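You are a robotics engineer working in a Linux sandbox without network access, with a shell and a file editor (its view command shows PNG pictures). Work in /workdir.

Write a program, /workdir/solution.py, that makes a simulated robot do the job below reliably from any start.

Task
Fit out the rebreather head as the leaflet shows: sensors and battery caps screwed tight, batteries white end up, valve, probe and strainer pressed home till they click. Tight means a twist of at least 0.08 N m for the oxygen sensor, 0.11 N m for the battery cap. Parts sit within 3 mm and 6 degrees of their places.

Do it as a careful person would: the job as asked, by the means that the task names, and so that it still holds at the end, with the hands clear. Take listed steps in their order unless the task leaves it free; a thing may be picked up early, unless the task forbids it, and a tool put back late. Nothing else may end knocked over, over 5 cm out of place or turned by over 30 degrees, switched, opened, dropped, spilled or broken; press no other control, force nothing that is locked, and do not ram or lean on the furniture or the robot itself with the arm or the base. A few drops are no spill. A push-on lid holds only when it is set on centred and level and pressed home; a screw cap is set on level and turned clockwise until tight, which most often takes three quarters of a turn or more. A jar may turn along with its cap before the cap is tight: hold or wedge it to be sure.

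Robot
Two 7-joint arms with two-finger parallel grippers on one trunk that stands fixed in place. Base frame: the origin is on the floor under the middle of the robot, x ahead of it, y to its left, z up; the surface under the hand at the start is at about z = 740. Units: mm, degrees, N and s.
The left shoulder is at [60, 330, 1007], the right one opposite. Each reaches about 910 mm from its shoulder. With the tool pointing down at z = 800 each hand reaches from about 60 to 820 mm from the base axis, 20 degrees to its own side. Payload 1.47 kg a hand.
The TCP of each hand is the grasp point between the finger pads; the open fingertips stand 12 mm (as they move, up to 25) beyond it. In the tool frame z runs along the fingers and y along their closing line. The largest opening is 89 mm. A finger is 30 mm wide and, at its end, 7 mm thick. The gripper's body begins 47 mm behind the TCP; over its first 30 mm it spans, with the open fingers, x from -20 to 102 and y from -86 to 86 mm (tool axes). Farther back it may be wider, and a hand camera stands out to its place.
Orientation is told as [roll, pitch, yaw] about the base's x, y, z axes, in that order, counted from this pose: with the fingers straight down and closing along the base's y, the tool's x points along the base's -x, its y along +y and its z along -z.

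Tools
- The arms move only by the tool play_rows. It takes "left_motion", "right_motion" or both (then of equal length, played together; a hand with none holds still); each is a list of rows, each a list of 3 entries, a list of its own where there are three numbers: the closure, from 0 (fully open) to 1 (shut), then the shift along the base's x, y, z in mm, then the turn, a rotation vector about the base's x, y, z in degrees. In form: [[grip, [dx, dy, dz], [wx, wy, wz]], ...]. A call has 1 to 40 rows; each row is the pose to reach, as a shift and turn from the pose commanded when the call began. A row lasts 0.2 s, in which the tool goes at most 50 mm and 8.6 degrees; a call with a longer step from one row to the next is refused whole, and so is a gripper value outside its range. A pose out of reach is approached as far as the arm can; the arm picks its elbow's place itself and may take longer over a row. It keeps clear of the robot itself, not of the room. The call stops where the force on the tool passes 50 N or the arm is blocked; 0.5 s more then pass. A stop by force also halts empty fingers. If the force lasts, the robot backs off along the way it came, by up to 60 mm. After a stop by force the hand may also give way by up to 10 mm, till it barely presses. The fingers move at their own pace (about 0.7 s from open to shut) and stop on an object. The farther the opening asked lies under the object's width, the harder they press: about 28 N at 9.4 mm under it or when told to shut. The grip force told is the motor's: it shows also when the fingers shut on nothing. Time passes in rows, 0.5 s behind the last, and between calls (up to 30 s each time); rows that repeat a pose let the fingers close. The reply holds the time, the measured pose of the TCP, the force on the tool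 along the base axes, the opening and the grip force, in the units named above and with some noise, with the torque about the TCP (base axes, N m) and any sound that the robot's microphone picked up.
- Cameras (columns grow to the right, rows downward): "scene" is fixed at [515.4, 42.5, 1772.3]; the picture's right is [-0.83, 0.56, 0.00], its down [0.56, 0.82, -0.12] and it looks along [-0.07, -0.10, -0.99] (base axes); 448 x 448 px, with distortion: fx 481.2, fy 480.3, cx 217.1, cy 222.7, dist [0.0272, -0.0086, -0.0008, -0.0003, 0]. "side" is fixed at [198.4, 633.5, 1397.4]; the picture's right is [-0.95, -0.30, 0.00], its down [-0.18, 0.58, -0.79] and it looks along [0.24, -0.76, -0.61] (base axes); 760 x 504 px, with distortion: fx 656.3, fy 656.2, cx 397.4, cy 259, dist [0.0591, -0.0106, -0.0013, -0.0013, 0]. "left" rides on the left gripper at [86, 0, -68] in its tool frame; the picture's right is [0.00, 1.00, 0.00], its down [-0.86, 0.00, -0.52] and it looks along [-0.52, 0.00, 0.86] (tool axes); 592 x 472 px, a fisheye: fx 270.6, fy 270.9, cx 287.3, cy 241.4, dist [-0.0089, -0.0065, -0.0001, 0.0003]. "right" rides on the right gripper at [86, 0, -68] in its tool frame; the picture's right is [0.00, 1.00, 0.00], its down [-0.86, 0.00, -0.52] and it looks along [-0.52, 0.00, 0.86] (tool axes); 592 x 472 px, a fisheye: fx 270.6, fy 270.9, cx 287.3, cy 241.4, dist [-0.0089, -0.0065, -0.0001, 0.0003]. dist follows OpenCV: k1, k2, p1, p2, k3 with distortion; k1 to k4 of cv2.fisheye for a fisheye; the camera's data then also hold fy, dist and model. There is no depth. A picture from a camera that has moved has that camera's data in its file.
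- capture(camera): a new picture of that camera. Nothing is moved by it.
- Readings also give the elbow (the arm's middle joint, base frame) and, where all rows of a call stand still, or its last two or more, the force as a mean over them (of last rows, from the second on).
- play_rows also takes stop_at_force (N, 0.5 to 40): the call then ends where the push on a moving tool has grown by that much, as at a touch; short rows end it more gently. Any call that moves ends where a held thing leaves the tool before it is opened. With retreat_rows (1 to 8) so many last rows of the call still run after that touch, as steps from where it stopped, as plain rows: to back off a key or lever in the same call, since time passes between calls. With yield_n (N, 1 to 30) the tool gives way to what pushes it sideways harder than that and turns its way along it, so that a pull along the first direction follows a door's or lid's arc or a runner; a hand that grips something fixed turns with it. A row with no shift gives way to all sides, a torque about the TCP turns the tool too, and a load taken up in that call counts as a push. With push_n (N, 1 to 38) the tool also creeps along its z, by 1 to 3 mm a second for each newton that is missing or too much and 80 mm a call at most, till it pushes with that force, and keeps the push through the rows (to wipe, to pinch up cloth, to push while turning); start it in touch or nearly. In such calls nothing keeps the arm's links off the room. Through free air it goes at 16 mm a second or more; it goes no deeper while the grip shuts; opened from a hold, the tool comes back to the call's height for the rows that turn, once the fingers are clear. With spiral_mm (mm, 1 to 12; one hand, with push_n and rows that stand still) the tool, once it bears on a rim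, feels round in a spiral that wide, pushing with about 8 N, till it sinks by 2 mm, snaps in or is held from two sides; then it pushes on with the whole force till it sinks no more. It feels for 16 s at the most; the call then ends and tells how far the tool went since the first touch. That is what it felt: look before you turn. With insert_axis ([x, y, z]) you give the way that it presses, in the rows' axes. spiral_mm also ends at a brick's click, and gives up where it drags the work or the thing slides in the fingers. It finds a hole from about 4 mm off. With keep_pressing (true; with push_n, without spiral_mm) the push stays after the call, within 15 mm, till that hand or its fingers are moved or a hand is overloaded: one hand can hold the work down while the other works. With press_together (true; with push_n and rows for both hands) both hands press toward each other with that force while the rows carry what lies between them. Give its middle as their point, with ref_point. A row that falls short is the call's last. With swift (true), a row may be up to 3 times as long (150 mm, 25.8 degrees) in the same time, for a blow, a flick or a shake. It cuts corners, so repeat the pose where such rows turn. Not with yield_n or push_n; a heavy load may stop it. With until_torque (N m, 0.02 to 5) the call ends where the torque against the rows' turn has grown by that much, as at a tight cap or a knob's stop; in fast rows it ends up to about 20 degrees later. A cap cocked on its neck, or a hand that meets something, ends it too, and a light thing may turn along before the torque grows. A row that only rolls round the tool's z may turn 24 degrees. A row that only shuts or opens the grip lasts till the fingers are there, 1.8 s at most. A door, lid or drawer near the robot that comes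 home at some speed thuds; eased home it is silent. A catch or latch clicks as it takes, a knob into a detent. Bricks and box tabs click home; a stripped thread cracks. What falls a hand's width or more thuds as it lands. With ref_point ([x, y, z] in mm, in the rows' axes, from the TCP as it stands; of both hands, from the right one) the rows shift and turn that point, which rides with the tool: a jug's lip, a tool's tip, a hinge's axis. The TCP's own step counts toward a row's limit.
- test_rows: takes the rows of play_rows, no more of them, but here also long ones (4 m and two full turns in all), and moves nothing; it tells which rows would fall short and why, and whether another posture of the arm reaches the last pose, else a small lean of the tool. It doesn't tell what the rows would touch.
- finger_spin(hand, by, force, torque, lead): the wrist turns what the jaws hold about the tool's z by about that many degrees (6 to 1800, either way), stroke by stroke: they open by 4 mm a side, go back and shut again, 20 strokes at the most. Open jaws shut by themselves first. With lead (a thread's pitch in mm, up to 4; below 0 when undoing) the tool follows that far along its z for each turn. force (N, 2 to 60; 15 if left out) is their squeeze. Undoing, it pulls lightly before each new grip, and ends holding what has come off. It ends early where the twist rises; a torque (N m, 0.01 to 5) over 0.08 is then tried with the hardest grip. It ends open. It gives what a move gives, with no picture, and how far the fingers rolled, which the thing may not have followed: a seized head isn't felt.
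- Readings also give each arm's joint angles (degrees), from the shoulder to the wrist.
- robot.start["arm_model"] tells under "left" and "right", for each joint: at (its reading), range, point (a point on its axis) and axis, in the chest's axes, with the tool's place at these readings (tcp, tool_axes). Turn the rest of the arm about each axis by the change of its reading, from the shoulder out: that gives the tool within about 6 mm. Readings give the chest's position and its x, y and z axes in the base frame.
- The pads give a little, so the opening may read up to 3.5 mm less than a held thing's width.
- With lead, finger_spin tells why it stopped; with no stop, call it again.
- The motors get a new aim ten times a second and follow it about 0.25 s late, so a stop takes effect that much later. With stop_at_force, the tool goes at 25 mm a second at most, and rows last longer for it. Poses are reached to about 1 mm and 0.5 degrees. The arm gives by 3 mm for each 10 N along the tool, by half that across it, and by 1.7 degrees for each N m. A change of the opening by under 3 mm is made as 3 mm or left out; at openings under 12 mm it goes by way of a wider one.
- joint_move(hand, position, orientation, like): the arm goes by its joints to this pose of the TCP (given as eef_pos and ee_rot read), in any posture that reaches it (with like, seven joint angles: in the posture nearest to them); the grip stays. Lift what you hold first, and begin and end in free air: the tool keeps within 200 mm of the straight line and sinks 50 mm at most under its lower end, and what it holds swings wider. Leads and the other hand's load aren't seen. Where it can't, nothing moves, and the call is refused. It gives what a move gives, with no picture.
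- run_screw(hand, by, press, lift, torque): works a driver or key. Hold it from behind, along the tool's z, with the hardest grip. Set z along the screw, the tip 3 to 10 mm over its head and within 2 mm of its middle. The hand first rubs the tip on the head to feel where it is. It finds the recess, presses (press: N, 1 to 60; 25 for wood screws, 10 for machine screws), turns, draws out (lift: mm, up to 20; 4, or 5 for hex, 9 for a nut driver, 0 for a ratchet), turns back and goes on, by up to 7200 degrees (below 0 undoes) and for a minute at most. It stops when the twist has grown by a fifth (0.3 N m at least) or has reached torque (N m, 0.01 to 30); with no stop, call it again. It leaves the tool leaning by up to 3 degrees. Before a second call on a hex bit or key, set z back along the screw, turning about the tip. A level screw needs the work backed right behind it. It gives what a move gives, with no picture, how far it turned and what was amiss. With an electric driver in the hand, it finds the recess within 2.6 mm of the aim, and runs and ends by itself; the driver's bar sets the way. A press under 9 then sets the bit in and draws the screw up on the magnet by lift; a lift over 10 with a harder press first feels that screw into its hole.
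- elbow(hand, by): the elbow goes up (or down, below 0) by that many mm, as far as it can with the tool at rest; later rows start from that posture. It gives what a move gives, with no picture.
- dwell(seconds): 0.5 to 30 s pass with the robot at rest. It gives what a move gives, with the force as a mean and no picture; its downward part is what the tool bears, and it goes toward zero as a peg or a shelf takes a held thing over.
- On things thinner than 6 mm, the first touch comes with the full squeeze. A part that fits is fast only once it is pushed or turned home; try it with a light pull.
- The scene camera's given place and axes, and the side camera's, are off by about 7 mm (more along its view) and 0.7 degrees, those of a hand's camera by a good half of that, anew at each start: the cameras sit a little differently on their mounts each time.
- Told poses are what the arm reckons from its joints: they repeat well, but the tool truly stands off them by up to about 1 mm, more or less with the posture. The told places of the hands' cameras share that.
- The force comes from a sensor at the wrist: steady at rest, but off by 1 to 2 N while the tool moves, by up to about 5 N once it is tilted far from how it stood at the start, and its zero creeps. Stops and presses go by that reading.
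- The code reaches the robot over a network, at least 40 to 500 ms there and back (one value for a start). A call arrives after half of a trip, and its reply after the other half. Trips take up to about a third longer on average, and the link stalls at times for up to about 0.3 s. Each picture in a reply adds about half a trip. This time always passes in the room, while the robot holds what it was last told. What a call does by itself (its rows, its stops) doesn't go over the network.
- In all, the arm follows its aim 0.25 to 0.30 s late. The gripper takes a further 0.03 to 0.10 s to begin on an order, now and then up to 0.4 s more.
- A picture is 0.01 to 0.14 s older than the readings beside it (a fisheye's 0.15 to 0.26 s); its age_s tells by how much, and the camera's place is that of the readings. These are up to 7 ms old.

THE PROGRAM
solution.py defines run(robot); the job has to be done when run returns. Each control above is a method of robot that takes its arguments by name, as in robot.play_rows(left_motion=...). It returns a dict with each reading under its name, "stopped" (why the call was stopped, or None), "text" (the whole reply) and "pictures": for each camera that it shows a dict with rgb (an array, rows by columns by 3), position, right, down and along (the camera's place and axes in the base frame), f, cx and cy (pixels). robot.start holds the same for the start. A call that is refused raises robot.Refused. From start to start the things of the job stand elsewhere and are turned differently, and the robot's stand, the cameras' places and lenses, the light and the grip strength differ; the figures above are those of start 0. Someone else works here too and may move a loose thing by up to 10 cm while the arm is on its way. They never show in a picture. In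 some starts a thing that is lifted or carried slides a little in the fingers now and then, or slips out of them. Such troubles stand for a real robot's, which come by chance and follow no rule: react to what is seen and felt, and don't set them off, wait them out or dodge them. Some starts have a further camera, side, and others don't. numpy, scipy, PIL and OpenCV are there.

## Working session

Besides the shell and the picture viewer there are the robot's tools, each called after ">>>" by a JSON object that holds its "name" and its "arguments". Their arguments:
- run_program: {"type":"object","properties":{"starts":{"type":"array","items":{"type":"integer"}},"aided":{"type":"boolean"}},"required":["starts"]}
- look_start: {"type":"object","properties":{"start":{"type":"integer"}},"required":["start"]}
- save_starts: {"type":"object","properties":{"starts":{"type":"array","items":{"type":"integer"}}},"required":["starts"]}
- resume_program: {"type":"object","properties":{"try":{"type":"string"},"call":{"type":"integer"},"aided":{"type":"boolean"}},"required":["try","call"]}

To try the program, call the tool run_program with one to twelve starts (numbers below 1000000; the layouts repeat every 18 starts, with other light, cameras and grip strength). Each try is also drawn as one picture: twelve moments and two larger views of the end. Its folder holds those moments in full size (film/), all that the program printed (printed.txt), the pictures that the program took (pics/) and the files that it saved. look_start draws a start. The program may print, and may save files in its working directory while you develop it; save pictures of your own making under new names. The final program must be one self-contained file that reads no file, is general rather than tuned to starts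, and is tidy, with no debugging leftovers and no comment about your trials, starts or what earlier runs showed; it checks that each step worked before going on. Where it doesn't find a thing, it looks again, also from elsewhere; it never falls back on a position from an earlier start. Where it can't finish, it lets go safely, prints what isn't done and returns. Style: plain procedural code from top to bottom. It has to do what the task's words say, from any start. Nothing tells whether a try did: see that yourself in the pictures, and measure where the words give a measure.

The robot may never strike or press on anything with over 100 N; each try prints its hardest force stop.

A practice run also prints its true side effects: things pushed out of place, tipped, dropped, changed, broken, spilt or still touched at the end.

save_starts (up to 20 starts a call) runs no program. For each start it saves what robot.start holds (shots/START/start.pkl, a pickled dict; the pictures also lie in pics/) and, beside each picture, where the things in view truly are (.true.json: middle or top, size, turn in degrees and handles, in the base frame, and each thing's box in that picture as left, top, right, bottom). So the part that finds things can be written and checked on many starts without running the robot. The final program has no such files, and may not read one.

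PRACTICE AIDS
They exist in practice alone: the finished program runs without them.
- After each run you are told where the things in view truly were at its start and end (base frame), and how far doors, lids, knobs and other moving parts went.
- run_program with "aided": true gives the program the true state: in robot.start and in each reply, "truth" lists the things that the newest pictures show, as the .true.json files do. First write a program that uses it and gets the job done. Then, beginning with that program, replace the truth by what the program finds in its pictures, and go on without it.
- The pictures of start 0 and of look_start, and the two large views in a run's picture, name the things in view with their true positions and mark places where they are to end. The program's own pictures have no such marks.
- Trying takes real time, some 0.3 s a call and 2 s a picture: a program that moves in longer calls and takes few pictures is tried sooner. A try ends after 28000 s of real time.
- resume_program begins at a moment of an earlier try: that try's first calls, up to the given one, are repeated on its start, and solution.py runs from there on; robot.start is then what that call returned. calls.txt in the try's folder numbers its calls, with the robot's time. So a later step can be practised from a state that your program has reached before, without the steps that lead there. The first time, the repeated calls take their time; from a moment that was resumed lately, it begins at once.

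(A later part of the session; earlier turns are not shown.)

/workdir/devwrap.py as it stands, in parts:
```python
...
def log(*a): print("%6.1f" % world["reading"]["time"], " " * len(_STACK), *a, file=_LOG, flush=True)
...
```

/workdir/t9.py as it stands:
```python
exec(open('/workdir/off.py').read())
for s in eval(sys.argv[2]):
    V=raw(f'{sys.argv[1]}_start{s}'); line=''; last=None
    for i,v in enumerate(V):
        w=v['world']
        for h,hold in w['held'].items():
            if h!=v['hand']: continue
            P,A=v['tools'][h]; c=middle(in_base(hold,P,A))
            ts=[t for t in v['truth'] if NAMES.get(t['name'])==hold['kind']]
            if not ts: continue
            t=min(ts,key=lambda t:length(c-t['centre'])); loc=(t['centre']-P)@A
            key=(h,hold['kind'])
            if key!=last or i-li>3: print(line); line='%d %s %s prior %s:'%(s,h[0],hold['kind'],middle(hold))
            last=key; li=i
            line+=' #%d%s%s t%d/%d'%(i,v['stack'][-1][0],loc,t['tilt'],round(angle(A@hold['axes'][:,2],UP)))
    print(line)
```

```bash
cd /workdir && python3 t9.py 011 "[1,3,5,7,10,14,17]" | cut -c1-260 | sed 's/  */ /g; s/\[ /[/g'
```

```text
1 r sensor prior [-11.2 -0.2 16.7]: #20h[-11.2 -0.1 17. ] t49/50
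1 l sensor prior [-0.1 -0. 28.5]: #21h[0. 0.3 27.8] t49/50 #23s[0. -0.1 28.4] t1/0 #24s[-0.4 -0.3 28. ] t1/0
1 l sensor prior [-10.8 0. 16.7]: #29h[-12. 0. 16.9] t47/50
1 r sensor prior [0.5 0.1 28.3]: #32h[0.1 -0.6 28.6] t48/49 #33s[-0.2 -0.1 28.6] t1/0 #34s[0.5 -0.3 28.9] t1/0
1 r sensor prior [14. -0.1 17.8]: #40h[13.8 -0.5 19.1] t47/45
1 l sensor prior [14.1 -0.2 14.5]: #49h[15.4 -0.6 14.9] t43/45
1 l sensor prior [14.2 0. 14.8]: #59h[14.5 -0.2 14.9] t44/45
1 l sensor prior [13.9 -0.2 14.5]: #69h[15.4 -0.4 14.8] t42/45
1 l sensor prior [13.5 0. 14.6]: #87h[15.8 -0. 15. ] t42/45

3 l sensor prior [-10.7 -0.1 16.8]: #19h[-9.7 -0.3 17.8] t45/50
3 l sensor prior [-14.1 0.1 14.5]: #29h[-14. -0.4 14.7] t45/45
3 r sensor prior [-0.2 -0. 28.7]: #32h[-0.6 0. 30.5] t45/46 #33s[-0.2 0.4 29.7] t1/0 #34s[-0.6 0.6 29.8] t1/0
3 l sensor prior [-11.3 0.1 16.9]: #39h[-11.7 -0.2 18. ] t49/50
3 r sensor prior [-0.7 -0.1 29. ]: #42h[-1. 0.1 29.2] t49/50 #43s[-1.2 1.2 28.8] t1/0 #44s[-0.9 0.3 29.3] t1/0
3 l sensor prior [-11. -0.1 17.5]: #57h[-11.9 -0.4 18.2] t48/50
3 r sensor prior [-0.2 0. 28.7]: #60h[-0.7 -0.8 29.8] t48/49 #61s[-0.9 0.2 29.5] t1/0 #62s[-0.4 0.9 29.3] t1/0

5 r sensor prior [-10.5 -0. 21. ]: #20h[-10.7 -0.7 21.9] t49/50
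5 l sensor prior [0.7 0. 27.9]: #21h[0.9 0.7 28.9] t49/51 #23s[0.5 -0.1 28.6] t2/0 #24s[0.5 0.8 28.2] t1/0
5 r sensor prior [13.8 -0. 17.6]: #30h[14.7 0.8 18. ] t46/45
5 r sensor prior [14. -0. 14.8]: #40h[14.9 0.3 14.9] t47/45
5 r sensor prior [14.5 -0. 14.3]: #50h[14.2 0.2 14.2] t47/45
5 r sensor prior [13.9 0.1 14.7]: #60h[14.4 0.1 14.9] t48/45
5 r sensor prior [13.7 0.1 14.7]: #70h[14.3 0.4 14.1] t47/45
5 r sensor prior [13.5 0.1 14.4]: #80h[13.4 0.2 15. ] t47/45

7 r sensor prior [-13.7 0. 15.3]: #28h[-14.5 0.1 16.5] t45/45
7 l sensor prior [0.4 0. 28.3]: #29h[0.2 -0. 28.7] t45/47 #31s[-0.1 -1. 29. ] t2/0 #32s[-0.5 -0.8 29.6] t1/0
7 l sensor prior [-13.5 0.2 20.1]: #37h[-14.4 0.2 19.7] t44/45
7 r sensor prior [0.1 -0.1 29.1]: #40h[0.3 0.2 28.3] t44/45 #41s[0.8 -0.4 28.2] t1/0 #42s[0.2 0.1 28.6] t0/0
7 l sensor prior [-14.1 0.1 14.7]: #49h[-14.6 -0.2 15.1] t44/45
7 r sensor prior [0.3 0. 29.3]: #52h[0.1 -0.5 28.8] t44/46 #53s[1. -0.2 28.5] t1/0 #54s[0.6 -0.2 28.2] t1/0
7 r bar prior [1.8 0. 22.9]: #59s[3.6 -0.4 21.8] t8/0 #60s[2.9 -0.5 22.2] t8/0

10 l sensor prior [-11. 0. 17.2]: #19h[-12.3 -1.3 18.8] t49/50
10 r sensor prior [-0.7 0. 28.6]: #22h[-1.9 -0. 30. ] t49/50 #23s[-1.5 -0.2 29.8] t1/0 #24s[-1.4 0.2 29.1] t1/0
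10 l sensor prior [-10.6 -0. 17. ]: #37h[-12.3 -1.3 17.9] t50/50
10 r sensor prior [-0. -0.1 28.9]: #40h[-0.9 -0.4 29. ] t50/50 #41s[-1. 0.1 29.2] t1/0 #42s[-1.3 0.3 29. ] t1/0
10 r sensor prior [13.8 0. 14.8]: #48h[14. -0.1 15.1] t47/45
10 r sensor prior [-13.8 0. 14.9]: #58h[-14.1 -0.4 15.3] t44/45
10 l sensor prior [-0.4 0. 29.2]: #59h[-0.7 0.7 28.9] t44/46 #61s[0.2 0.9 28.6] t2/0 #62s[0. 0.9 28.7] t2/0
10 l bar prior [1. 0. 21.3]: #67s[2.4 1.3 19.3] t7/0 #68s[2.2 0.9 19.4] t7/0
10 r valve prior [6.3 -0.1 15.2]: #75h[6.6 0.1 16. ] t46/45
10 r valve prior [6. -0. 14.8]: #85h[6.4 -0. 15.6] t46/45
10 r valve prior [6.2 0.2 14.9]: #95h[5.9 0.1 16.4] t47/45
10 r valve prior [6.2 0.2 14.6]: #105h[5.7 -0.5 15.9] t47/45
10 r valve prior [7. -0. 14.9]: #115h[7. 0.3 15.4] t46/45
10 r valve prior [6.2 -0. 14.8]: #125h[5.6 -0.4 16.4] t47/45

14 l sensor prior [-14.6 -0.1 14.4]: #19h[-15.4 -0.7 15.4] t44/45
14 r sensor prior [0.2 -0. 29. ]: #22h[0.4 1.1 28.8] t44/46 #23s[-0.3 -0. 29. ] t1/0 #24s[-0.3 0.6 29.1] t1/0
14 l sensor prior [-11. 0. 19.1]: #29h[-11.7 -0.6 19.8] t50/50
14 r sensor prior [-0. -0.1 28.7]: #32h[-0.9 0.2 28.2] t50/51 #33s[-0.7 0.2 29.2] t1/0 #34s[-0.4 0.6 28.3] t1/0
14 l sensor prior [-11.5 0. 19.2]: #47h[-12.6 -0.3 18.9] t50/50
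14 r sensor prior [-0.3 0. 28.9]: #50h[-0.6 0.8 28.6] t50/51 #51s[-1. -0.1 28.9] t1/0 #52s[-0.8 0.3 29.1] t1/0
14 r bar prior [1.3 -0. 22.2]: #57s[2.4 -0.1 20.1] t7/0 #58s[2.2 -0.4 20.8] t7/0 #59s[1.3 -0. 20.8] t7/0 #60s[1.4 -0. 20.6] t7/0

17 r sensor prior [13.6 -0.1 15.5]: #28h[13.3 -0.4 16.2] t47/45
17 r sensor prior [14.4 -0.1 15.4]: #38h[14.7 -0.4 15.9] t47/45
17 l sensor prior [0.5 -0.1 28.6]: #39h[0.2 0.8 26.7] t47/47 #41s[-0.1 0.3 26.1] t1/0 #42s[-0.1 0.7 26.3] t1/0
17 l sensor prior [-15.8 0. 28.8]: #47h[-16.6 0.3 30.2] t55/56
17 r sensor prior [-0.1 0.1 28.9]: #50h[0. 0.3 28.2] t55/56 #51s[0.2 0.3 28.7] t0/0 #52s[-0.3 0.6 28.4] t1/0
17 l sensor prior [-11.5 -0. 17.3]: #57h[-12.4 -0.4 18.3] t47/50
17 r sensor prior [0.7 -0. 28.8]: #60h[0.2 0.6 28.3] t47/49 #61s[0.2 0.3 28.1] t1/0 #62s[0.4 0.6 28.7] t1/0
17 l bar prior [0.9 0. 21.3]: #67s[2. 0.6 19.1] t0/0 #68s[2.1 0.4 19.6] t0/0
17 r valve prior [13.1 0.1 14.4]: #73h[12.8 0.3 15. ] t48/48
17 l valve prior [-4.1 0. 36.4]: #74h[-3.4 0.5 35.5] t49/49 #76s[-3.5 0. 35.8] t0/0 #77s[-3.6 0.7 34.9] t1/0 #78s[-2.9 0.4 35.4] t1/0 #79s[-4.2 1.1 35.6] t1/0
```

```bash
cd /workdir && cat > lg.sh <<'E'
#!/bin/bash
# lg.sh run start from to : compact log between sim times
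awk -v a=$3 -v b=$4 '{t=$1+0} t>=a && t<=b && $1 ~ /^[0-9]/' runs/$1_start$2/log.txt | sed -E "s/np.float(64|32)//g; s/\('J'.*\]\)\)//; s/stopped in row ([0-9]+) \((left|right) hand\): the force on the tool changed.*/STOP\1/; s/ true \(.*//; s/cpu [0-9.]+//; s/play_r //; s/'//g; s/ +/ /g" | grep -v " look [lr] #X" | cut -c1-${5:-190}
E
chmod +x lg.sh; grep -n "> fill\|! fill" runs/011_start9/log.txt | cut -c1-120
```

```text
59:  60.0  > fill ['left sensor']
115: 237.5  > fill ['middle sensor']
170: 372.1  > fill ['right sensor']
225: 506.0  ! fill the sensor is not seen in its place
255: 522.0  > fill ['right sensor']
267: 559.4  ! fill the sensor is not seen in its place
297: 574.7  > fill ['right sensor']
309: 613.4  ! fill the sensor is not seen in its place
339: 628.8  > fill ['right sensor']
351: 668.0  ! fill the sensor is not seen in its place
381: 683.4  > fill ['right sensor']
393: 721.2  ! fill the sensor is not seen in its place
428: 743.4  > fill ['right sensor']
440: 780.1  > fill ['contact bar']
471: 814.6  > fill ['valve']
487: 832.0  ! fill the hands cannot meet
521: 857.2  > fill ['valve']
582: 950.8  > fill ['probe']
603: 976.1  ! fill the probe lies badly in the right hand
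637:1004.5  > fill ['probe']
734:1157.1  ! fill the probe did not click
761:1172.9  > fill ['probe']
775:1203.8  > fill ['left battery']
836:1290.8  ! fill the battery did not go into its socket
868:1313.9  > fill ['left battery']
929:1414.4  ! fill the battery did not go into its socket
961:1437.5  > fill ['left battery']
1025:1553.2  ! fill the battery slipped out of the right hand
1051:1568.8  > fill ['left battery']
```

```bash
cd /workdir && ./lg.sh 011 9 1040 1291 | grep -v "fit_head\| look "
```

```text
1042.6 . r 10 {stop_at_force: 5} [595.4, -290.0, 776.2] [0.1, 0.1, -88.8] F [0.5, 1.2, 0.5] w 65.3 
1044.2 . r 1 [595.3, -290.0, 776.2] [0.1, 0.1, -88.8] F [0.3, 1.1, 0.3] w 49.3 
1045.4 . r 3 [595.4, -290.3, 801.6] [0.1, 0.1, -88.8] F [0.3, 0.9, 0.1] w 49.3 foot 42.5 
1045.4 > put_down [right]
1050.3 . r 15 {swift: True} [493.1, -125.7, 803.2] [0.1, -10.1, -89.8] F [0.5, 0.5, 0.5] w 49.3 
1052.9 . r 9 {stop_at_force: 3} [493.7, -126.0, 775.6] [0.1, -10.1, -89.8] F [-0.1, 1.3, 0.1] w 49.3 foot 16.9 STOP9
1054.0 . r 1 [493.7, -125.9, 775.6] [0.1, -10.1, -89.8] F [-0.1, 1.0, 0.4] w 56.1 
1055.1 . r 2 [493.4, -118.2, 820.0] [0.1, -10.0, -89.8] F [-0.2, 0.5, 0.2] w 56.1 
1055.1 < plan ((9.5), (left, array([ 493.7, -129.9, 756.5]), hold p[ 0. 0. 61.] pitch 0.0 roll 0.0 e-1.00))
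1055.1 > pick [left]
1060.3 . r 16 {swift: True} [370.4, -499.7, 997.2] [-0.1, -0.1, 151.0] F [0.2, 0.6, 0.2] w 56.1 
1065.1 . l 17 {swift: True} [493.3, -129.9, 876.7] [-0.1, -0.2, 90.0] F [0.2, -1.9, -0.4] w 31.3 
1069.2 . l 16 {swift: True} [463.7, -129.6, 823.0] [0.1, 10.3, -179.9] F [0.4, -1.9, -0.3] w 31.3 
1069.2 < inspect probe c[ 493.9 -128.6 759. ] a[1.0, 0.02, -0.01] e0.62 c0.91 err [ 0.9 0.4 -0. ] tilt 90.4/90
1075.2 . l 23 {swift: True} [487.4, -129.2, 823.9] [0.1, 0.5, 1.1] F [0.2, -1.9, -0.3] w 31.3 
1075.2 grasp hold p[18. 0. 20.] pitch -90.0 roll 0.0 e-1.00 lean 0
1075.2 > close_on [left]
1077.9 . l 10 {stop_at_force: 5} [487.6, -128.6, 778.7] [0.1, 0.5, 1.1] F [0.3, -1.9, -0.3] w 31.3 
1079.0 . l 1 [487.7, -128.6, 778.7] [0.1, 0.5, 1.1] F [0.3, -1.9, -0.4] w 15.0 
1080.2 . l 3 [488.1, -127.8, 804.6] [0.1, 0.5, 1.1] F [0.3, -1.9, -0.5] w 15.0 foot 45.5 
1080.2 > hand_over [left]
1086.7 . l 27 {swift: True} [573.4, 135.3, 910.8] [-0.1, -45.3, -90.1] F [0.2, -2.0, -0.5] w 15.0 
1091.1 . r 16 {swift: True} [573.0, 49.9, 970.3] [-44.7, 0.2, -179.8] F [0.7, 0.6, 0.4] w 31.3 
1091.1 < measure_hold (hold p[15.6 -0.3 20.9] pitch -90.6 roll 0.7 e0.65, err [ 0.4 -2.2 1.2] tilt 45.3/44)
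1092.8 . r 2 [574.3, 66.8, 949.6] [-45.2, -0.5, -179.8] F [-0.1, 1.0, 0.7] w 31.3 
1092.8 grasp hold p[ 0. 0. 61.] pitch 0.0 roll 0.0 e-1.00 lean 45
1092.8 > close_on [right]
1095.0 . r 8 {stop_at_force: 5} [574.0, 87.1, 927.4] [-45.6, -0.7, -179.8] F [0.3, 1.4, 0.3] w 31.3 
1096.2 . r 1 [573.8, 87.8, 927.5] [-45.6, -0.7, -179.8] F [0.7, 0.7, 0.8] w 15.0 
1097.3 . l 1 [573.4, 135.3, 910.7] [-0.1, -45.3, -90.1] F [0.4, -1.9, -0.3] w 30.3 
1099.2 . l 6 [573.0, 177.7, 953.4] [-0.1, -45.3, -90.1] F [0.3, -1.9, -0.4] w 30.3 
1099.2 < measure_hold (hold p[ 0.9 0.4 61.1] pitch -1.3 roll 0.2 e0.58, err [ 0.6 -3.1 0.6] tilt 45.8/44)
1099.2 > set_in [right, probe]
1102.9 . l 12 {swift: True} [370.6, 500.3, 997.2] [-0.1, 0.0, -151.2] F [0.5, -1.9, -0.5] w 30.3 
1105.8 . r 11 {swift: True} [695.5, -103.7, 926.0] [0.2, -1.4, -140.3] F [0.4, 1.2, 0.5] w 15.0 
1105.8 < measure_hold (hold p[ 1.4 0.4 61.2] pitch -1.5 roll 0.3 e0.61, err [-0.2 -2.3 1.3] tilt 0.2/2)
1108.8 . r 8 [696.7, -104.2, 877.9] [0.2, -1.4, -140.3] F [0.4, 0.7, 0.7] w 15.0 foot 77.1 
1108.8 < measure_hold (hold p[-1.2 0.8 65.5] pitch 1.2 roll -0.3 e0.66, err [-1.1 -2.9 -3.1] tilt 2.7/2)
1110.9 . r 4 [695.7, -104.9, 873.7] [-0.1, 1.1, -140.1] F [0.4, 1.1, 0.2] w 15.0 foot 68.8 
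1112.5 . r 8 {stop_at_force: 4} [695.9, -104.7, 867.6] [-0.1, 1.1, -140.1] F [0.6, 0.8, 0.8] w 15.0 foot 62.7 STOP5
1114.2 . r 5 [695.9, -104.8, 887.9] [-0.1, 1.1, -140.1] F [0.3, 1.4, 0.4] w 15.0 foot 83.0 
1114.2 < measure_hold (hold p[-1.3 0.9 65.5] pitch 1.4 roll -0.6 e0.66, err [-0.6 -3.2 -2.2] tilt 0.6/2)
1116.4 . r 4 [696.5, -105.7, 882.1] [-0.5, 1.5, -140.1] F [0.4, 0.7, -0.2] w 15.0 foot 76.9 
1116.4 < measure_hold (hold p[-1.3 1. 65.6] pitch 1.6 roll -0.8 e0.67, err [-1. -2.7 -3. ] tilt 0.3/2)
1118.5 . r 4 [696.4, -105.2, 873.8] [-1.0, 1.7, -140.1] F [0.4, 1.2, 0.5] w 15.0 foot 68.9 
1120.3 . r 8 {stop_at_force: 4} [696.6, -105.3, 867.8] [-1.0, 1.7, -140.1] F [0.7, 1.2, 1.6] w 15.0 foot 62.9 STOP5
1129.1 . r 2 {push_n: 8, spiral_mm: 4} [700.2, -102.9, 863.0] [-0.9, 1.5, -140.1] F [0.7, 1.6, 2.1] w 15.0 foot 58.1 stopped in row 2 (right hand): it sank and bears again, or is held from t
1130.9 . r 5 {stop_at_force: 7} [698.8, -103.8, 859.6] [-0.8, 2.1, -140.1] F [0.0, 0.5, 0.3] w 15.0 foot 54.7 STOP5
1133.9 . r 12 {push_n: 20, yield_n: 2} [700.0, -103.3, 859.7] [-0.7, 2.4, -140.0] F [-2.2, -0.2, 20.7] w 15.0 foot 54.8 
1135.8 . r 1 [700.0, -103.4, 859.8] [-0.7, 2.4, -140.0] F [0.5, 0.7, 0.2] w 21.8 
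1137.7 . r 6 [695.6, -105.3, 870.7] [-1.1, 1.0, -140.0] F [0.4, 0.8, 0.6] w 21.8 
1138.9 > press_home [right, probe]
1141.4 . r 9 {swift: True} [696.4, -105.8, 889.3] [-0.1, -0.2, -160.1] F [0.5, 1.1, 0.5] w 21.8 
1143.4 . r 1 [696.4, -105.8, 889.3] [-0.1, -0.2, -160.1] F [0.7, 1.2, 0.3] w 0.0 
1144.3 . r 1 [696.1, -105.1, 881.3] [-0.1, 0.2, -160.1] F [0.4, 0.6, 0.9] w 0.0 
1148.0 . r 15 {stop_at_force: 24} [699.7, -104.4, 871.5] [0.0, 1.2, -160.1] F [-5.4, -1.0, 23.5] w 0.0 
1148.8 . r 1 [694.6, -105.8, 869.5] [0.0, 0.6, -160.2] F [-0.4, 0.1, 9.2] w 0.0 
1152.4 . r 9 {stop_at_force: 36} [697.8, -105.1, 868.9] [0.0, 1.0, -160.1] F [-11.2, -3.3, 30.2] w 0.0 
1153.3 . r 1 [696.2, -105.0, 869.1] [0.0, 0.9, -160.2] F [-0.9, -0.2, 14.0] w 0.0 
1155.9 . r 4 [694.0, -106.5, 882.5] [-0.2, 0.2, -159.8] F [0.3, 0.8, 0.2] w 50.3 
1157.1 ! press_home the probe did not click
1157.1 ! fill the probe did not click
1157.1 > survey [probe]
1159.6 . l 6 {swift: True} [369.4, 500.0, 997.1] [-0.1, 0.0, -151.2] F [0.4, -1.8, -0.6] w 88.4 
1163.7 . r 17 {swift: True} [370.3, -499.4, 996.5] [0.1, 0.0, 151.2] F [0.5, 1.0, 0.6] w 88.4 
1167.2 . l 14 {swift: True} [519.0, 82.7, 974.9] [0.2, 12.0, 151.5] F [0.3, -1.7, -0.6] w 88.4 
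1167.2 . r 14 {swift: True} [511.6, -226.6, 974.3] [-0.2, 12.0, -167.2] F [0.6, 1.4, 0.3] w 88.4 
1170.0 . l 8 {swift: True} [674.3, 114.2, 975.0] [-0.3, 12.1, 160.4] F [0.3, -1.9, -0.5] w 88.4 
1170.0 . r 8 {swift: True} [670.8, -259.4, 973.4] [0.1, 11.7, -173.4] F [0.2, 1.2, 0.3] w 88.4 
1172.9 . l 9 {swift: True} [581.0, 267.5, 975.2] [0.2, 12.0, 173.5] F [0.2, -1.6, -0.7] w 88.4 
1172.9 . r 9 {swift: True} [580.9, -410.6, 974.9] [0.2, 12.2, 171.5] F [0.2, 1.2, 0.4] w 88.4 
1172.9 < seen_in_place (probe, np.True_)
1172.9 < seen_in_place (probe, np.True_)
1172.9 < find_loose_parts 
1172.9 > fill [probe]
1186.3 > press_home [probe]
1189.2 . l 11 {swift: True} [369.7, 500.0, 997.0] [0.2, -0.1, -151.4] F [0.4, -1.7, -0.5] w 88.4 
1192.4 . r 12 {swift: True} [696.4, -103.8, 888.8] [-0.1, 0.1, -160.4] F [0.1, 0.8, 0.8] w 88.4 
1194.3 . r 1 [696.4, -103.7, 889.0] [-0.1, 0.1, -160.4] F [-0.1, 1.0, 1.0] w 0.0 
1195.2 . r 1 [696.8, -104.5, 881.8] [-0.1, 0.0, -159.9] F [0.7, 1.0, 0.8] w 0.0 
1199.0 . r 16 {stop_at_force: 24} [698.5, -104.9, 864.6] [0.0, 0.6, -159.9] F [-3.8, -0.4, 16.2] w 0.0 [heard: snap]
1199.9 . r 1 [694.5, -105.1, 868.3] [-0.1, 0.1, -159.9] F [-0.1, 1.0, 0.4] w 0.0 
1202.7 . r 5 [696.9, -105.3, 894.1] [-0.1, 0.0, -159.9] F [-0.2, 1.0, 0.3] w 50.0 
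1203.8 < seen_in_place (probe, np.True_)
1203.8 > fill [left battery]
1203.8 < plan ((0.4), (right, array([ 606.3, -203.7, 781.5]), None))
1203.8 > pick [right]
1209.8 . r 11 {swift: True} [606.4, -203.8, 887.0] [0.3, -0.3, 107.2] F [0.2, 1.1, 0.2] w 34.0 
1213.4 . r 13 {swift: True} [606.8, -203.9, 873.3] [-0.6, -0.2, -162.3] F [0.3, 1.4, 0.5] w 34.0 
1213.4 < inspect battery c[ 606.7 -204.3 782.4] a[0.0, -0.0, 1.0] e0.84 c0.87 err [ 0.7 -1.3 -0.6] tilt 0.0/0
1216.9 . r 10 {swift: True} [606.7, -204.8, 873.8] [-0.1, 0.4, -164.8] F [0.1, 1.0, 0.6] w 34.0 
1216.9 grasp hold p[ 0. 0. 79.] pitch 0.0 roll 0.0 e-1.00 lean 0
1216.9 > close_on [right]
1219.5 . r 10 {stop_at_force: 5} [606.6, -203.9, 828.5] [-0.1, 0.0, -164.8] F [0.0, 0.8, 0.6] w 34.0 
1220.6 . r 1 [606.5, -203.9, 828.6] [-0.1, 0.0, -164.8] F [-0.3, 1.0, 0.8] w 18.4 
1221.8 . r 3 [606.4, -203.9, 853.8] [0.0, -0.2, -164.8] F [-0.3, 1.2, -0.5] w 18.4 foot 35.7 
1221.8 > set_in [right, left battery]
1225.0 . r 12 {swift: True} [659.2, -26.9, 949.9] [0.1, 0.1, -150.2] F [0.0, 1.1, -0.2] w 18.4 
1225.0 < measure_hold (hold p[ 2.4 0.3 75.4] pitch 0.6 roll -0.5 e0.60, err [2.7 0.4 2. ] tilt 0.8/0)
1227.3 . r 5 [655.9, -28.9, 929.8] [-0.6, 0.7, -150.2] F [0.0, 0.8, -0.2] w 18.4 foot 115.2 
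1227.3 < measure_hold (hold p[ 2.2 0.3 75.4] pitch 0.8 roll -0.4 e0.63, err [3.5 0. 2. ] tilt 0.2/1)
1229.4 . r 4 [657.0, -29.7, 921.2] [-0.6, 0.6, -150.2] F [-0.1, 1.3, 0.3] w 18.4 foot 106.7 
1232.7 . r 21 {stop_at_force: 4} [657.5, -28.2, 889.5] [-0.6, 0.7, -150.2] F [2.5, 2.3, -1.9] w 18.4 foot 75.1 STOP13
1234.0 . r 11 {stop_at_force: 4} [657.6, -28.3, 888.0] [-0.6, 0.7, -150.2] F [2.6, 2.2, -0.8] w 18.4 foot 73.6 STOP3
1236.0 . r 7 [656.3, -28.7, 937.1] [-0.6, 0.6, -150.2] F [-0.1, 1.1, -0.7] w 18.4 foot 122.6 
1236.0 < measure_hold (hold p[ 5.5 0.4 71.6] pitch 0.4 roll -0.4 e0.63, err [4.6 0.6 6.1] tilt 0.3/3)
1238.3 . r 4 [654.1, -30.0, 926.0] [-0.1, 0.6, -150.2] F [-0.3, 1.0, -0.3] w 18.4 foot 115.3 
1238.3 < measure_hold (hold p[ 5.6 0.5 71.5] pitch 0.4 roll -0.5 e0.61, err [4.5 1. 6. ] tilt 0.5/3)
1240.5 . r 4 [654.0, -30.4, 920.4] [-0.6, 0.3, -150.2] F [-0.5, 0.5, 4.2] w 18.4 foot 109.6 
1241.7 . r 22 {stop_at_force: 4} [654.5, -30.1, 920.2] [-0.6, 0.7, -150.2] F [-0.3, 1.0, 0.9] w 18.4 foot 109.5 STOP3
1252.4 . r 2 {push_n: 8, spiral_mm: 4} [656.2, -40.0, 918.6] [-0.7, 0.8, -150.1] F [-0.3, 1.6, 8.6] w 18.4 foot 107.9 [the right tool went since the first touch: [2.2, -9.6, -1.6]]
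1254.1 . r 5 [655.4, -41.1, 924.7] [-0.6, 0.3, -150.2] F [0.4, 1.2, -0.4] w 18.4 foot 113.9 
1254.1 < measure_hold (hold p[ 3.7 -1.3 71.3] pitch 1.4 roll 1.3 e0.53, err [4. 0.1 3.9] tilt 2.2/2)
1256.3 . r 4 [654.3, -29.5, 925.6] [1.3, 1.3, -150.3] F [-0.2, 1.2, 0.6] w 18.4 foot 115.3 
1256.3 < measure_hold (hold p[ 3.9 -1.2 71.3] pitch 1.3 roll 1.2 e0.58, err [4.3 0.9 4.9] tilt 0.1/2)
1258.5 . r 4 [653.8, -29.7, 918.9] [1.3, 1.2, -150.3] F [-0.5, 0.9, 2.9] w 18.4 foot 108.5 
1259.8 . r 22 {stop_at_force: 4} [653.5, -29.5, 918.6] [1.3, 1.3, -150.3] F [0.1, 1.6, 1.3] w 18.0 foot 108.2 STOP3
1276.3 . r 2 {push_n: 8, spiral_mm: 4} [654.8, -36.7, 917.0] [1.6, 2.0, -150.4] F [2.2, 0.4, 8.1] w 18.0 foot 106.7 [the right tool went since the first touch: [1.1, -7.5, -1.4]]
1277.9 . r 5 [652.0, -35.6, 923.5] [1.3, 1.3, -150.3] F [-0.1, 1.1, 0.1] w 18.0 foot 113.1 
1277.9 < measure_hold (hold p[ 2.1 -0.6 69.3] pitch 3.6 roll 0.6 e0.58, err [4.6 0.3 4.7] tilt 2.4/1)
1279.9 . r 4 [652.4, -30.1, 923.6] [0.5, 3.7, -150.3] F [0.3, 1.4, 0.2] w 18.0 foot 115.4 
1279.9 < measure_hold (hold p[ 2.2 -0.5 69.2] pitch 3.5 roll 0.5 e0.60, err [4.1 0.1 5.2] tilt 0.2/2)
1282.1 . r 4 [654.3, -30.2, 916.0] [0.5, 4.0, -150.3] F [1.3, 2.7, 2.2] w 18.0 foot 108.0 
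1284.3 . r 21 {stop_at_force: 4} [654.1, -29.6, 899.5] [0.5, 3.8, -150.3] F [4.0, 3.3, -0.6] w 18.0 foot 91.5 STOP8
1288.4 . r 16 {stop_at_force: 13} [656.6, -28.3, 867.8] [0.4, 4.1, -150.2] F [1.6, 2.5, 1.1] w 18.0 foot 59.8 STOP16
1290.8 . r 9 [656.6, -28.5, 928.6] [0.5, 4.2, -150.2] F [0.1, 1.3, 0.1] w 18.0 foot 120.6 
1290.8 ! set_in the battery did not go into its socket
1290.8 ! fill the battery did not go into its socket
1290.8 > put_down [right]
```

```bash
cd /workdir && ls runs/011_start9; grep -n "^ *11[2-5][0-9]\|time 11[2-5]" runs/011_start9/calls.txt | head -30; sed -n 425,440p runs/011_start9/calls.txt | cut -c1-300; for s in 0 17 9; do grep -A3 "push_n': 2[05]" runs/011_start$s/log.txt | cut -c1-200; done
```

```text
calls.txt
film
film.png
log.txt
pics
printed.txt
solution.py
views.pkl
425 1173.0 s capture
426 1173.3 s capture
427 1186.3 s dwell
428 1189.2 s play_rows
429 1192.4 s play_rows
430 1192.5 s capture
431 1194.3 s play_rows
432 1195.2 s play_rows
433 1199.0 s play_rows
434 1199.9 s play_rows
435 1201.0 s dwell
436 1202.7 s play_rows
437 1203.8 s dwell
438 1204.0 s capture
439 1209.8 s play_rows
440 1210.0 s capture
 778.5   . play_r l 12 {'push_n': 25, 'yield_n': 2} [601.8, -9.5, 858.2] [1.7, -4.1, 150.2] F [1.3, 2.3, 23.6] w 24.4  foot 53.6  
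 780.3   . play_r l 1  [601.6, -9.4, 858.2] [1.6, -4.0, 150.2] F [0.0, 0.2, -0.1] w 31.6    
 782.1   . play_r l 6  [594.4, -8.3, 868.1] [2.3, -5.2, 150.1] F [0.3, 0.0, -0.4] w 31.6    
 783.1   > press_home ['left', 'valve']
--
1041.8   . play_r r 12 {'push_n': 20, 'yield_n': 2} [595.0, -54.8, 854.0] [-0.1, 4.6, -149.9] F [0.6, -1.5, 18.4] w 14.8  foot 47.9  ['heard: snap']
1043.2   . play_r r 1  [594.7, -55.0, 853.9] [0.0, 4.6, -149.9] F [0.2, -0.6, -0.1] w 21.5    
1045.0   . play_r r 6  [590.4, -57.6, 868.3] [-0.2, 3.3, -149.9] F [0.4, -0.8, -0.3] w 21.5    
1046.0   look r #119
--
1463.5   . play_r r 12 {'push_n': 20, 'yield_n': 2} [543.9, -29.7, 888.5] [0.0, -1.1, -150.0] F [-2.3, -2.4, 19.4] w 37.7  foot 119.0  ['heard: snap']
1465.3   . play_r r 1  [543.6, -30.1, 888.6] [0.0, -1.1, -150.0] F [0.1, -0.7, 0.4] w 45.5    
1467.1   . play_r r 6  [541.1, -31.6, 905.7] [-0.2, -1.8, -150.0] F [-0.2, -0.9, 0.2] w 45.5    
1468.1   look r #158
 818.9   . play_r l 12 {'push_n': 25, 'yield_n': 2} [739.4, -53.7, 851.2] [0.3, 23.2, 150.6] F [-2.4, 1.5, 22.7] w 24.4  foot 53.1  ['heard: snap']
 821.0   . play_r l 1  [739.3, -53.6, 851.1] [0.3, 23.3, 150.6] F [0.3, -0.4, 0.2] w 31.7    
 823.0   . play_r l 6  [733.9, -50.7, 855.3] [0.4, 20.9, 150.7] F [0.1, -0.5, 0.3] w 31.7    
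 824.2   look l #80
 926.7   . play_r r 12 {'push_n': 25, 'yield_n': 2} [698.4, -63.1, 859.5] [0.3, -5.1, 100.2] F [-1.4, -0.2, 23.0] w 24.8  foot 53.0  
 928.6   . play_r r 1  [698.3, -63.1, 859.1] [0.3, -5.0, 100.2] F [0.1, 0.8, 0.6] w 32.0    
 930.5   . play_r r 6  [693.9, -64.7, 868.7] [1.7, -4.7, 99.6] F [0.5, 1.0, 0.1] w 32.0    
 931.6   > press_home ['right', 'valve']
--
1133.9   . play_r r 12 {'push_n': 20, 'yield_n': 2} [700.0, -103.3, 859.7] [-0.7, 2.4, -140.0] F [-2.2, -0.2, 20.7] w 15.0  foot 54.8  
1135.8   . play_r r 1  [700.0, -103.4, 859.8] [-0.7, 2.4, -140.0] F [0.5, 0.7, 0.2] w 21.8    
1137.7   . play_r r 6  [695.6, -105.3, 870.7] [-1.1, 1.0, -140.0] F [0.4, 0.8, 0.6] w 21.8    
1138.9   > press_home ['right', 'probe']
```

```bash
cd /workdir && ./lg.sh 011 0 745 850 | grep -v "fit_head\| look \|swift"; echo; ./lg.sh 011 9 912 951 | grep -v "fit_head\| look \|swift"; echo;  ./lg.sh 011 17 795 826 | grep -v " look \|swift"; echo;  ./lg.sh 011 0 1010 1046 | grep -v "fit_head\| look \|swift"
```

```text
 745.0 < measure_hold (hold p[ 0.3 -0.2 64.6] pitch -3.5 roll 0.3 e0.60, err [-0.7 0.5 -0.2] tilt 0.2/3)
 747.5 . l 7 [599.3, -8.6, 881.3] [0.7, -3.3, 149.8] F [0.1, 0.0, -0.7] w 24.9 foot 76.5 
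 747.5 < measure_hold (hold p[ 0.3 -0.3 64.5] pitch -3.7 roll 0.6 e0.55, err [-1.1 0.9 -0.7] tilt 0.5/3)
 749.4 . l 4 [598.8, -8.6, 874.4] [0.4, -3.7, 149.9] F [0.3, 0.2, -1.0] w 24.9 foot 69.8 
 751.1 . l 8 {stop_at_force: 4} [599.5, -9.2, 867.0] [0.4, -3.6, 149.9] F [0.6, -0.2, 1.1] w 24.9 foot 62.4 STOP5
 752.7 . l 5 [599.4, -9.1, 887.3] [0.4, -3.7, 149.9] F [0.2, 0.1, -0.9] w 24.9 foot 82.7 
 752.7 < measure_hold (hold p[ 0.4 -0.3 64.6] pitch -3.9 roll 0.6 e0.57, err [-1.1 0.7 0.3] tilt 0.3/2)
 754.6 . l 4 [599.9, -8.3, 881.2] [0.8, -4.2, 149.8] F [0.3, 0.2, -0.8] w 24.9 foot 76.6 
 754.6 < measure_hold (hold p[ 0.5 -0.4 64.6] pitch -4.0 roll 0.6 e0.65, err [-0.9 1.4 0.3] tilt 0.2/3)
 756.4 . l 4 [599.3, -8.7, 873.8] [0.4, -3.6, 149.9] F [0.2, 0.2, -1.0] w 24.9 foot 69.1 
 758.1 . l 8 {stop_at_force: 4} [600.0, -8.8, 867.4] [0.9, -4.1, 149.8] F [-0.2, 0.1, 0.7] w 24.9 foot 62.7 STOP6
 775.5 . l 2 {push_n: 8, spiral_mm: 4} [598.3, -10.4, 861.1] [-0.5, -3.0, 150.4] F [6.6, 5.1, 6.7] w 24.4 foot 56.4 [the left tool went since the first touch: [-1.5, -1.6, -4.7]]
 778.5 . l 12 {push_n: 25, yield_n: 2} [601.8, -9.5, 858.2] [1.7, -4.1, 150.2] F [1.3, 2.3, 23.6] w 24.4 foot 53.6 
 780.3 . l 1 [601.6, -9.4, 858.2] [1.6, -4.0, 150.2] F [0.0, 0.2, -0.1] w 31.6 
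 782.1 . l 6 [594.4, -8.3, 868.1] [2.3, -5.2, 150.1] F [0.3, 0.0, -0.4] w 31.6 
 783.1 > press_home [left, valve]
 786.7 . l 1 [596.4, -6.6, 893.0] [-0.1, -0.3, 149.8] F [0.2, 0.2, -0.4] w 0.0 
 787.5 . l 1 [595.9, -7.6, 887.8] [-0.1, 0.2, 149.8] F [0.5, -0.2, 0.1] w 0.0 
 791.6 . l 16 {stop_at_force: 24} [599.6, -10.4, 875.3] [-0.1, 1.3, 149.9] F [-0.9, 0.6, 2.3] w 0.0 STOP16
 792.6 . l 1 [595.8, -6.4, 885.3] [-0.1, 1.3, 149.9] F [0.4, 0.2, 0.0] w 0.0 
 797.2 . l 15 {stop_at_force: 36} [599.1, -9.7, 875.2] [0.0, 2.4, 149.9] F [-4.7, 3.1, 23.5] w 0.0 
 798.0 . l 1 [593.9, -6.4, 874.9] [0.0, 1.9, 149.8] F [-0.2, 0.2, 9.5] w 0.0 
 800.4 . l 4 [594.4, -5.2, 890.3] [-0.1, 1.1, 149.8] F [0.1, 0.0, -0.1] w 50.5 
 801.5 ! press_home the valve did not click
 801.5 ! fill the valve did not click
 801.5 > survey [valve]
 816.1 < seen_in_place (valve, np.True_)
 816.1 < seen_in_place (valve, np.True_)
 816.1 < find_loose_parts 
 816.1 > fill [valve]
 828.1 > press_home [valve]
 835.9 . r 1 [595.2, -7.3, 893.2] [0.2, 0.1, -149.9] F [0.8, -0.5, 0.1] w 0.0 
 836.7 . r 1 [596.6, -8.8, 885.5] [-0.2, -0.1, -149.9] F [0.4, -0.9, 0.1] w 0.0 
 840.3 . r 15 {stop_at_force: 24} [600.4, -7.9, 873.6] [-0.3, 0.9, -149.9] F [-1.3, -1.0, 22.3] w 0.0 
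 841.0 . r 1 [594.0, -10.1, 873.7] [-0.2, 0.5, -149.9] F [1.6, -0.1, 6.9] w 0.0 
 844.7 . r 10 {stop_at_force: 36} [597.2, -9.1, 869.5] [-0.2, 0.7, -150.0] F [-6.5, -4.9, 26.1] w 0.0 [heard: snap]
 845.4 . r 1 [595.1, -9.8, 869.8] [-0.1, 0.3, -150.0] F [2.7, -0.4, 3.6] w 0.0 
 848.1 . r 5 [594.6, -8.9, 894.3] [0.1, -0.3, -150.0] F [0.4, -0.6, 0.2] w 49.6 
 849.1 < seen_in_place (valve, np.True_)
 849.1 > fill [probe]
 849.1 < plan ((6.6), (right, array([ 555.8, -224.2, 758. ]), hold p[ 0. 0. 61.] pitch 0.0 roll 0.0 e-1.00))
 849.1 > pick [right]

 915.8 < measure_hold (hold p[ 1.9 0.3 66.4] pitch -4.5 roll -0.3 e0.61, err [-0.1 0.4 -2.5] tilt 3.6/1)
 918.5 . r 7 [697.0, -62.5, 883.5] [-0.1, -4.5, 99.9] F [0.2, 0.8, -0.8] w 24.8 foot 77.1 
 918.5 < measure_hold (hold p[ 1.9 0.3 66.4] pitch -4.6 roll -0.2 e0.57, err [ 0.3 0.8 -2.4] tilt 0.2/4)
 920.5 . r 4 [697.5, -62.5, 875.4] [-0.2, -4.5, 99.9] F [0.5, 0.7, -0.6] w 24.8 foot 68.9 
 922.4 . r 8 {stop_at_force: 4} [697.8, -62.9, 865.5] [-0.2, -4.5, 99.9] F [0.1, 0.6, 0.5] w 24.8 foot 59.0 STOP6
 923.6 . r 4 {stop_at_force: 4} [697.8, -62.9, 865.4] [-0.1, -4.5, 99.9] F [0.0, 0.8, 0.8] w 24.8 foot 58.9 STOP3
 926.7 . r 12 {push_n: 25, yield_n: 2} [698.4, -63.1, 859.5] [0.3, -5.1, 100.2] F [-1.4, -0.2, 23.0] w 24.8 foot 53.0 
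 928.6 . r 1 [698.3, -63.1, 859.1] [0.3, -5.0, 100.2] F [0.1, 0.8, 0.6] w 32.0 
 930.5 . r 6 [693.9, -64.7, 868.7] [1.7, -4.7, 99.6] F [0.5, 1.0, 0.1] w 32.0 
 931.6 > press_home [right, valve]
 937.0 . r 1 [694.6, -60.8, 893.6] [0.1, 5.1, -159.8] F [0.0, 0.7, 0.4] w 0.0 
 937.9 . r 1 [693.8, -59.8, 886.1] [0.1, 5.1, -159.8] F [0.4, 1.0, 0.7] w 0.0 
 941.5 . r 15 {stop_at_force: 24} [698.1, -58.7, 873.7] [0.1, 6.3, -159.8] F [-1.0, 0.7, 19.2] w 0.0 
 942.4 . r 1 [691.9, -60.4, 873.4] [0.1, 5.6, -159.8] F [1.7, 2.3, 6.5] w 0.0 
 946.0 . r 9 {stop_at_force: 36} [695.0, -57.8, 869.7] [-0.1, 6.2, -159.7] F [-3.6, 2.3, 21.1] w 0.0 [heard: snap]
 946.9 . r 1 [692.0, -62.6, 869.9] [0.0, 5.4, -159.8] F [0.7, 3.0, 3.8] w 0.0 
 949.7 . r 5 [693.7, -62.0, 895.2] [0.0, 4.9, -159.9] F [0.0, 0.9, 0.1] w 50.3 
 950.8 < seen_in_place (valve, np.True_)
 950.8 > fill [probe]
 950.8 < plan ((9.6), (right, array([ 734. , -308.6, 757.5]), hold p[-12.3 0. 58.8] pitch 20.0 roll 0.0 e-1.00))
 950.8 > pick [right]

 795.0 . l 4 [737.7, -52.6, 867.7] [0.3, 20.1, 150.3] F [-0.1, -0.4, 0.1] w 24.4 foot 69.0 
 796.6 . l 8 {stop_at_force: 4} [738.1, -52.5, 863.3] [0.3, 20.1, 150.3] F [0.2, 0.0, 1.1] w 24.4 foot 64.6 STOP5
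 814.2 . l 2 {push_n: 8, spiral_mm: 4} [736.3, -52.3, 857.5] [0.6, 21.7, 150.6] F [2.5, -0.1, 7.3] w 24.9 foot 59.1 [the left tool went since the first touch: [-2.0, 0.0, -5.4]]
 815.7 . l 4 {stop_at_force: 7} [737.1, -53.3, 856.9] [0.3, 21.1, 150.7] F [0.6, -0.6, 1.1] w 24.9 foot 58.3 STOP4
 818.9 . l 12 {push_n: 25, yield_n: 2} [739.4, -53.7, 851.2] [0.3, 23.2, 150.6] F [-2.4, 1.5, 22.7] w 24.4 foot 53.1 [heard: snap]
 821.0 . l 1 [739.3, -53.6, 851.1] [0.3, 23.3, 150.6] F [0.3, -0.4, 0.2] w 31.7 
 823.0 . l 6 [733.9, -50.7, 855.3] [0.4, 20.9, 150.7] F [0.1, -0.5, 0.3] w 31.7 
 824.2 < fit_head ((0.6), head [680.4 -79.3 740.5 -0.2]
 824.2 < seen_in_place (valve, np.False_)
 824.2 ! fill the valve is not seen in its place
 824.2 > survey [valve]

1011.3 . l 6 [452.9, 225.0, 954.8] [0.1, -44.8, -75.4] F [-1.1, -2.5, 0.0] w 31.6 
1011.3 < measure_hold (hold p[ 0.5 -0.1 61.6] pitch -0.3 roll 0.1 e0.62, err [ 0.1 -1.7 0.9] tilt 46.0/45)
1011.3 > set_in [right, probe]
1017.6 < measure_hold (hold p[-2.8 0.3 66.1] pitch 2.3 roll -0.7 e0.66, err [-2.1 -1.3 -2.4] tilt 2.5/1)
1020.2 . r 7 [596.7, -55.2, 882.6] [-0.8, 2.2, -149.9] F [0.3, -0.6, 0.1] w 14.8 foot 76.6 
1020.2 < measure_hold (hold p[-3. 0.4 66.1] pitch 2.4 roll -0.8 e0.62, err [-1.9 -1. -3.1] tilt 0.2/2)
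1022.1 . r 4 [597.4, -54.4, 875.4] [-0.8, 2.2, -149.9] F [0.5, -0.6, 0.3] w 14.8 foot 69.3 
1023.7 . r 8 {stop_at_force: 4} [596.6, -54.8, 868.3] [-0.8, 2.2, -149.9] F [0.5, -0.7, 0.6] w 14.8 foot 62.2 STOP5
1025.3 . r 5 [596.8, -54.7, 889.2] [-0.8, 2.4, -149.8] F [0.7, -0.4, -0.3] w 14.8 foot 83.1 
1025.3 < measure_hold (hold p[-3.1 0.6 66.1] pitch 2.5 roll -0.8 e0.63, err [-1.6 -1.6 -2.5] tilt 0.1/3)
1027.3 . r 4 [596.3, -55.2, 883.2] [-0.8, 2.4, -149.8] F [0.4, -0.5, 0.0] w 14.8 foot 77.0 
1027.3 < measure_hold (hold p[-3.2 0.6 66.1] pitch 2.6 roll -0.9 e0.64, err [-2.2 -2.1 -2.5] tilt 0.2/3)
1029.2 . r 4 [597.2, -54.6, 874.8] [-1.0, 2.8, -149.9] F [0.1, -0.8, -0.2] w 14.8 foot 68.7 
1030.8 . r 8 {stop_at_force: 4} [596.7, -54.7, 868.6] [-1.0, 2.8, -149.9] F [0.2, -0.8, 0.5] w 14.8 foot 62.5 STOP5
1038.8 . r 2 {push_n: 8, spiral_mm: 4} [592.8, -55.5, 859.5] [-0.2, 3.3, -149.9] F [0.6, -0.9, 1.7] w 14.8 foot 53.4 stopped in row 2 (right hand): it sank and bears again, or is held from t
1041.8 . r 12 {push_n: 20, yield_n: 2} [595.0, -54.8, 854.0] [-0.1, 4.6, -149.9] F [0.6, -1.5, 18.4] w 14.8 foot 47.9 [heard: snap]
1043.2 . r 1 [594.7, -55.0, 853.9] [0.0, 4.6, -149.9] F [0.2, -0.6, -0.1] w 21.5 
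1045.0 . r 6 [590.4, -57.6, 868.3] [-0.2, 3.3, -149.9] F [0.4, -0.8, -0.3] w 21.5 
1046.0 < seen_in_place (probe, np.True_)
1046.0 > fill [left battery]
1046.0 < plan ((0.0), (left, array([368. , -48.2, 782.5]), None))
1046.0 > pick [left]
```

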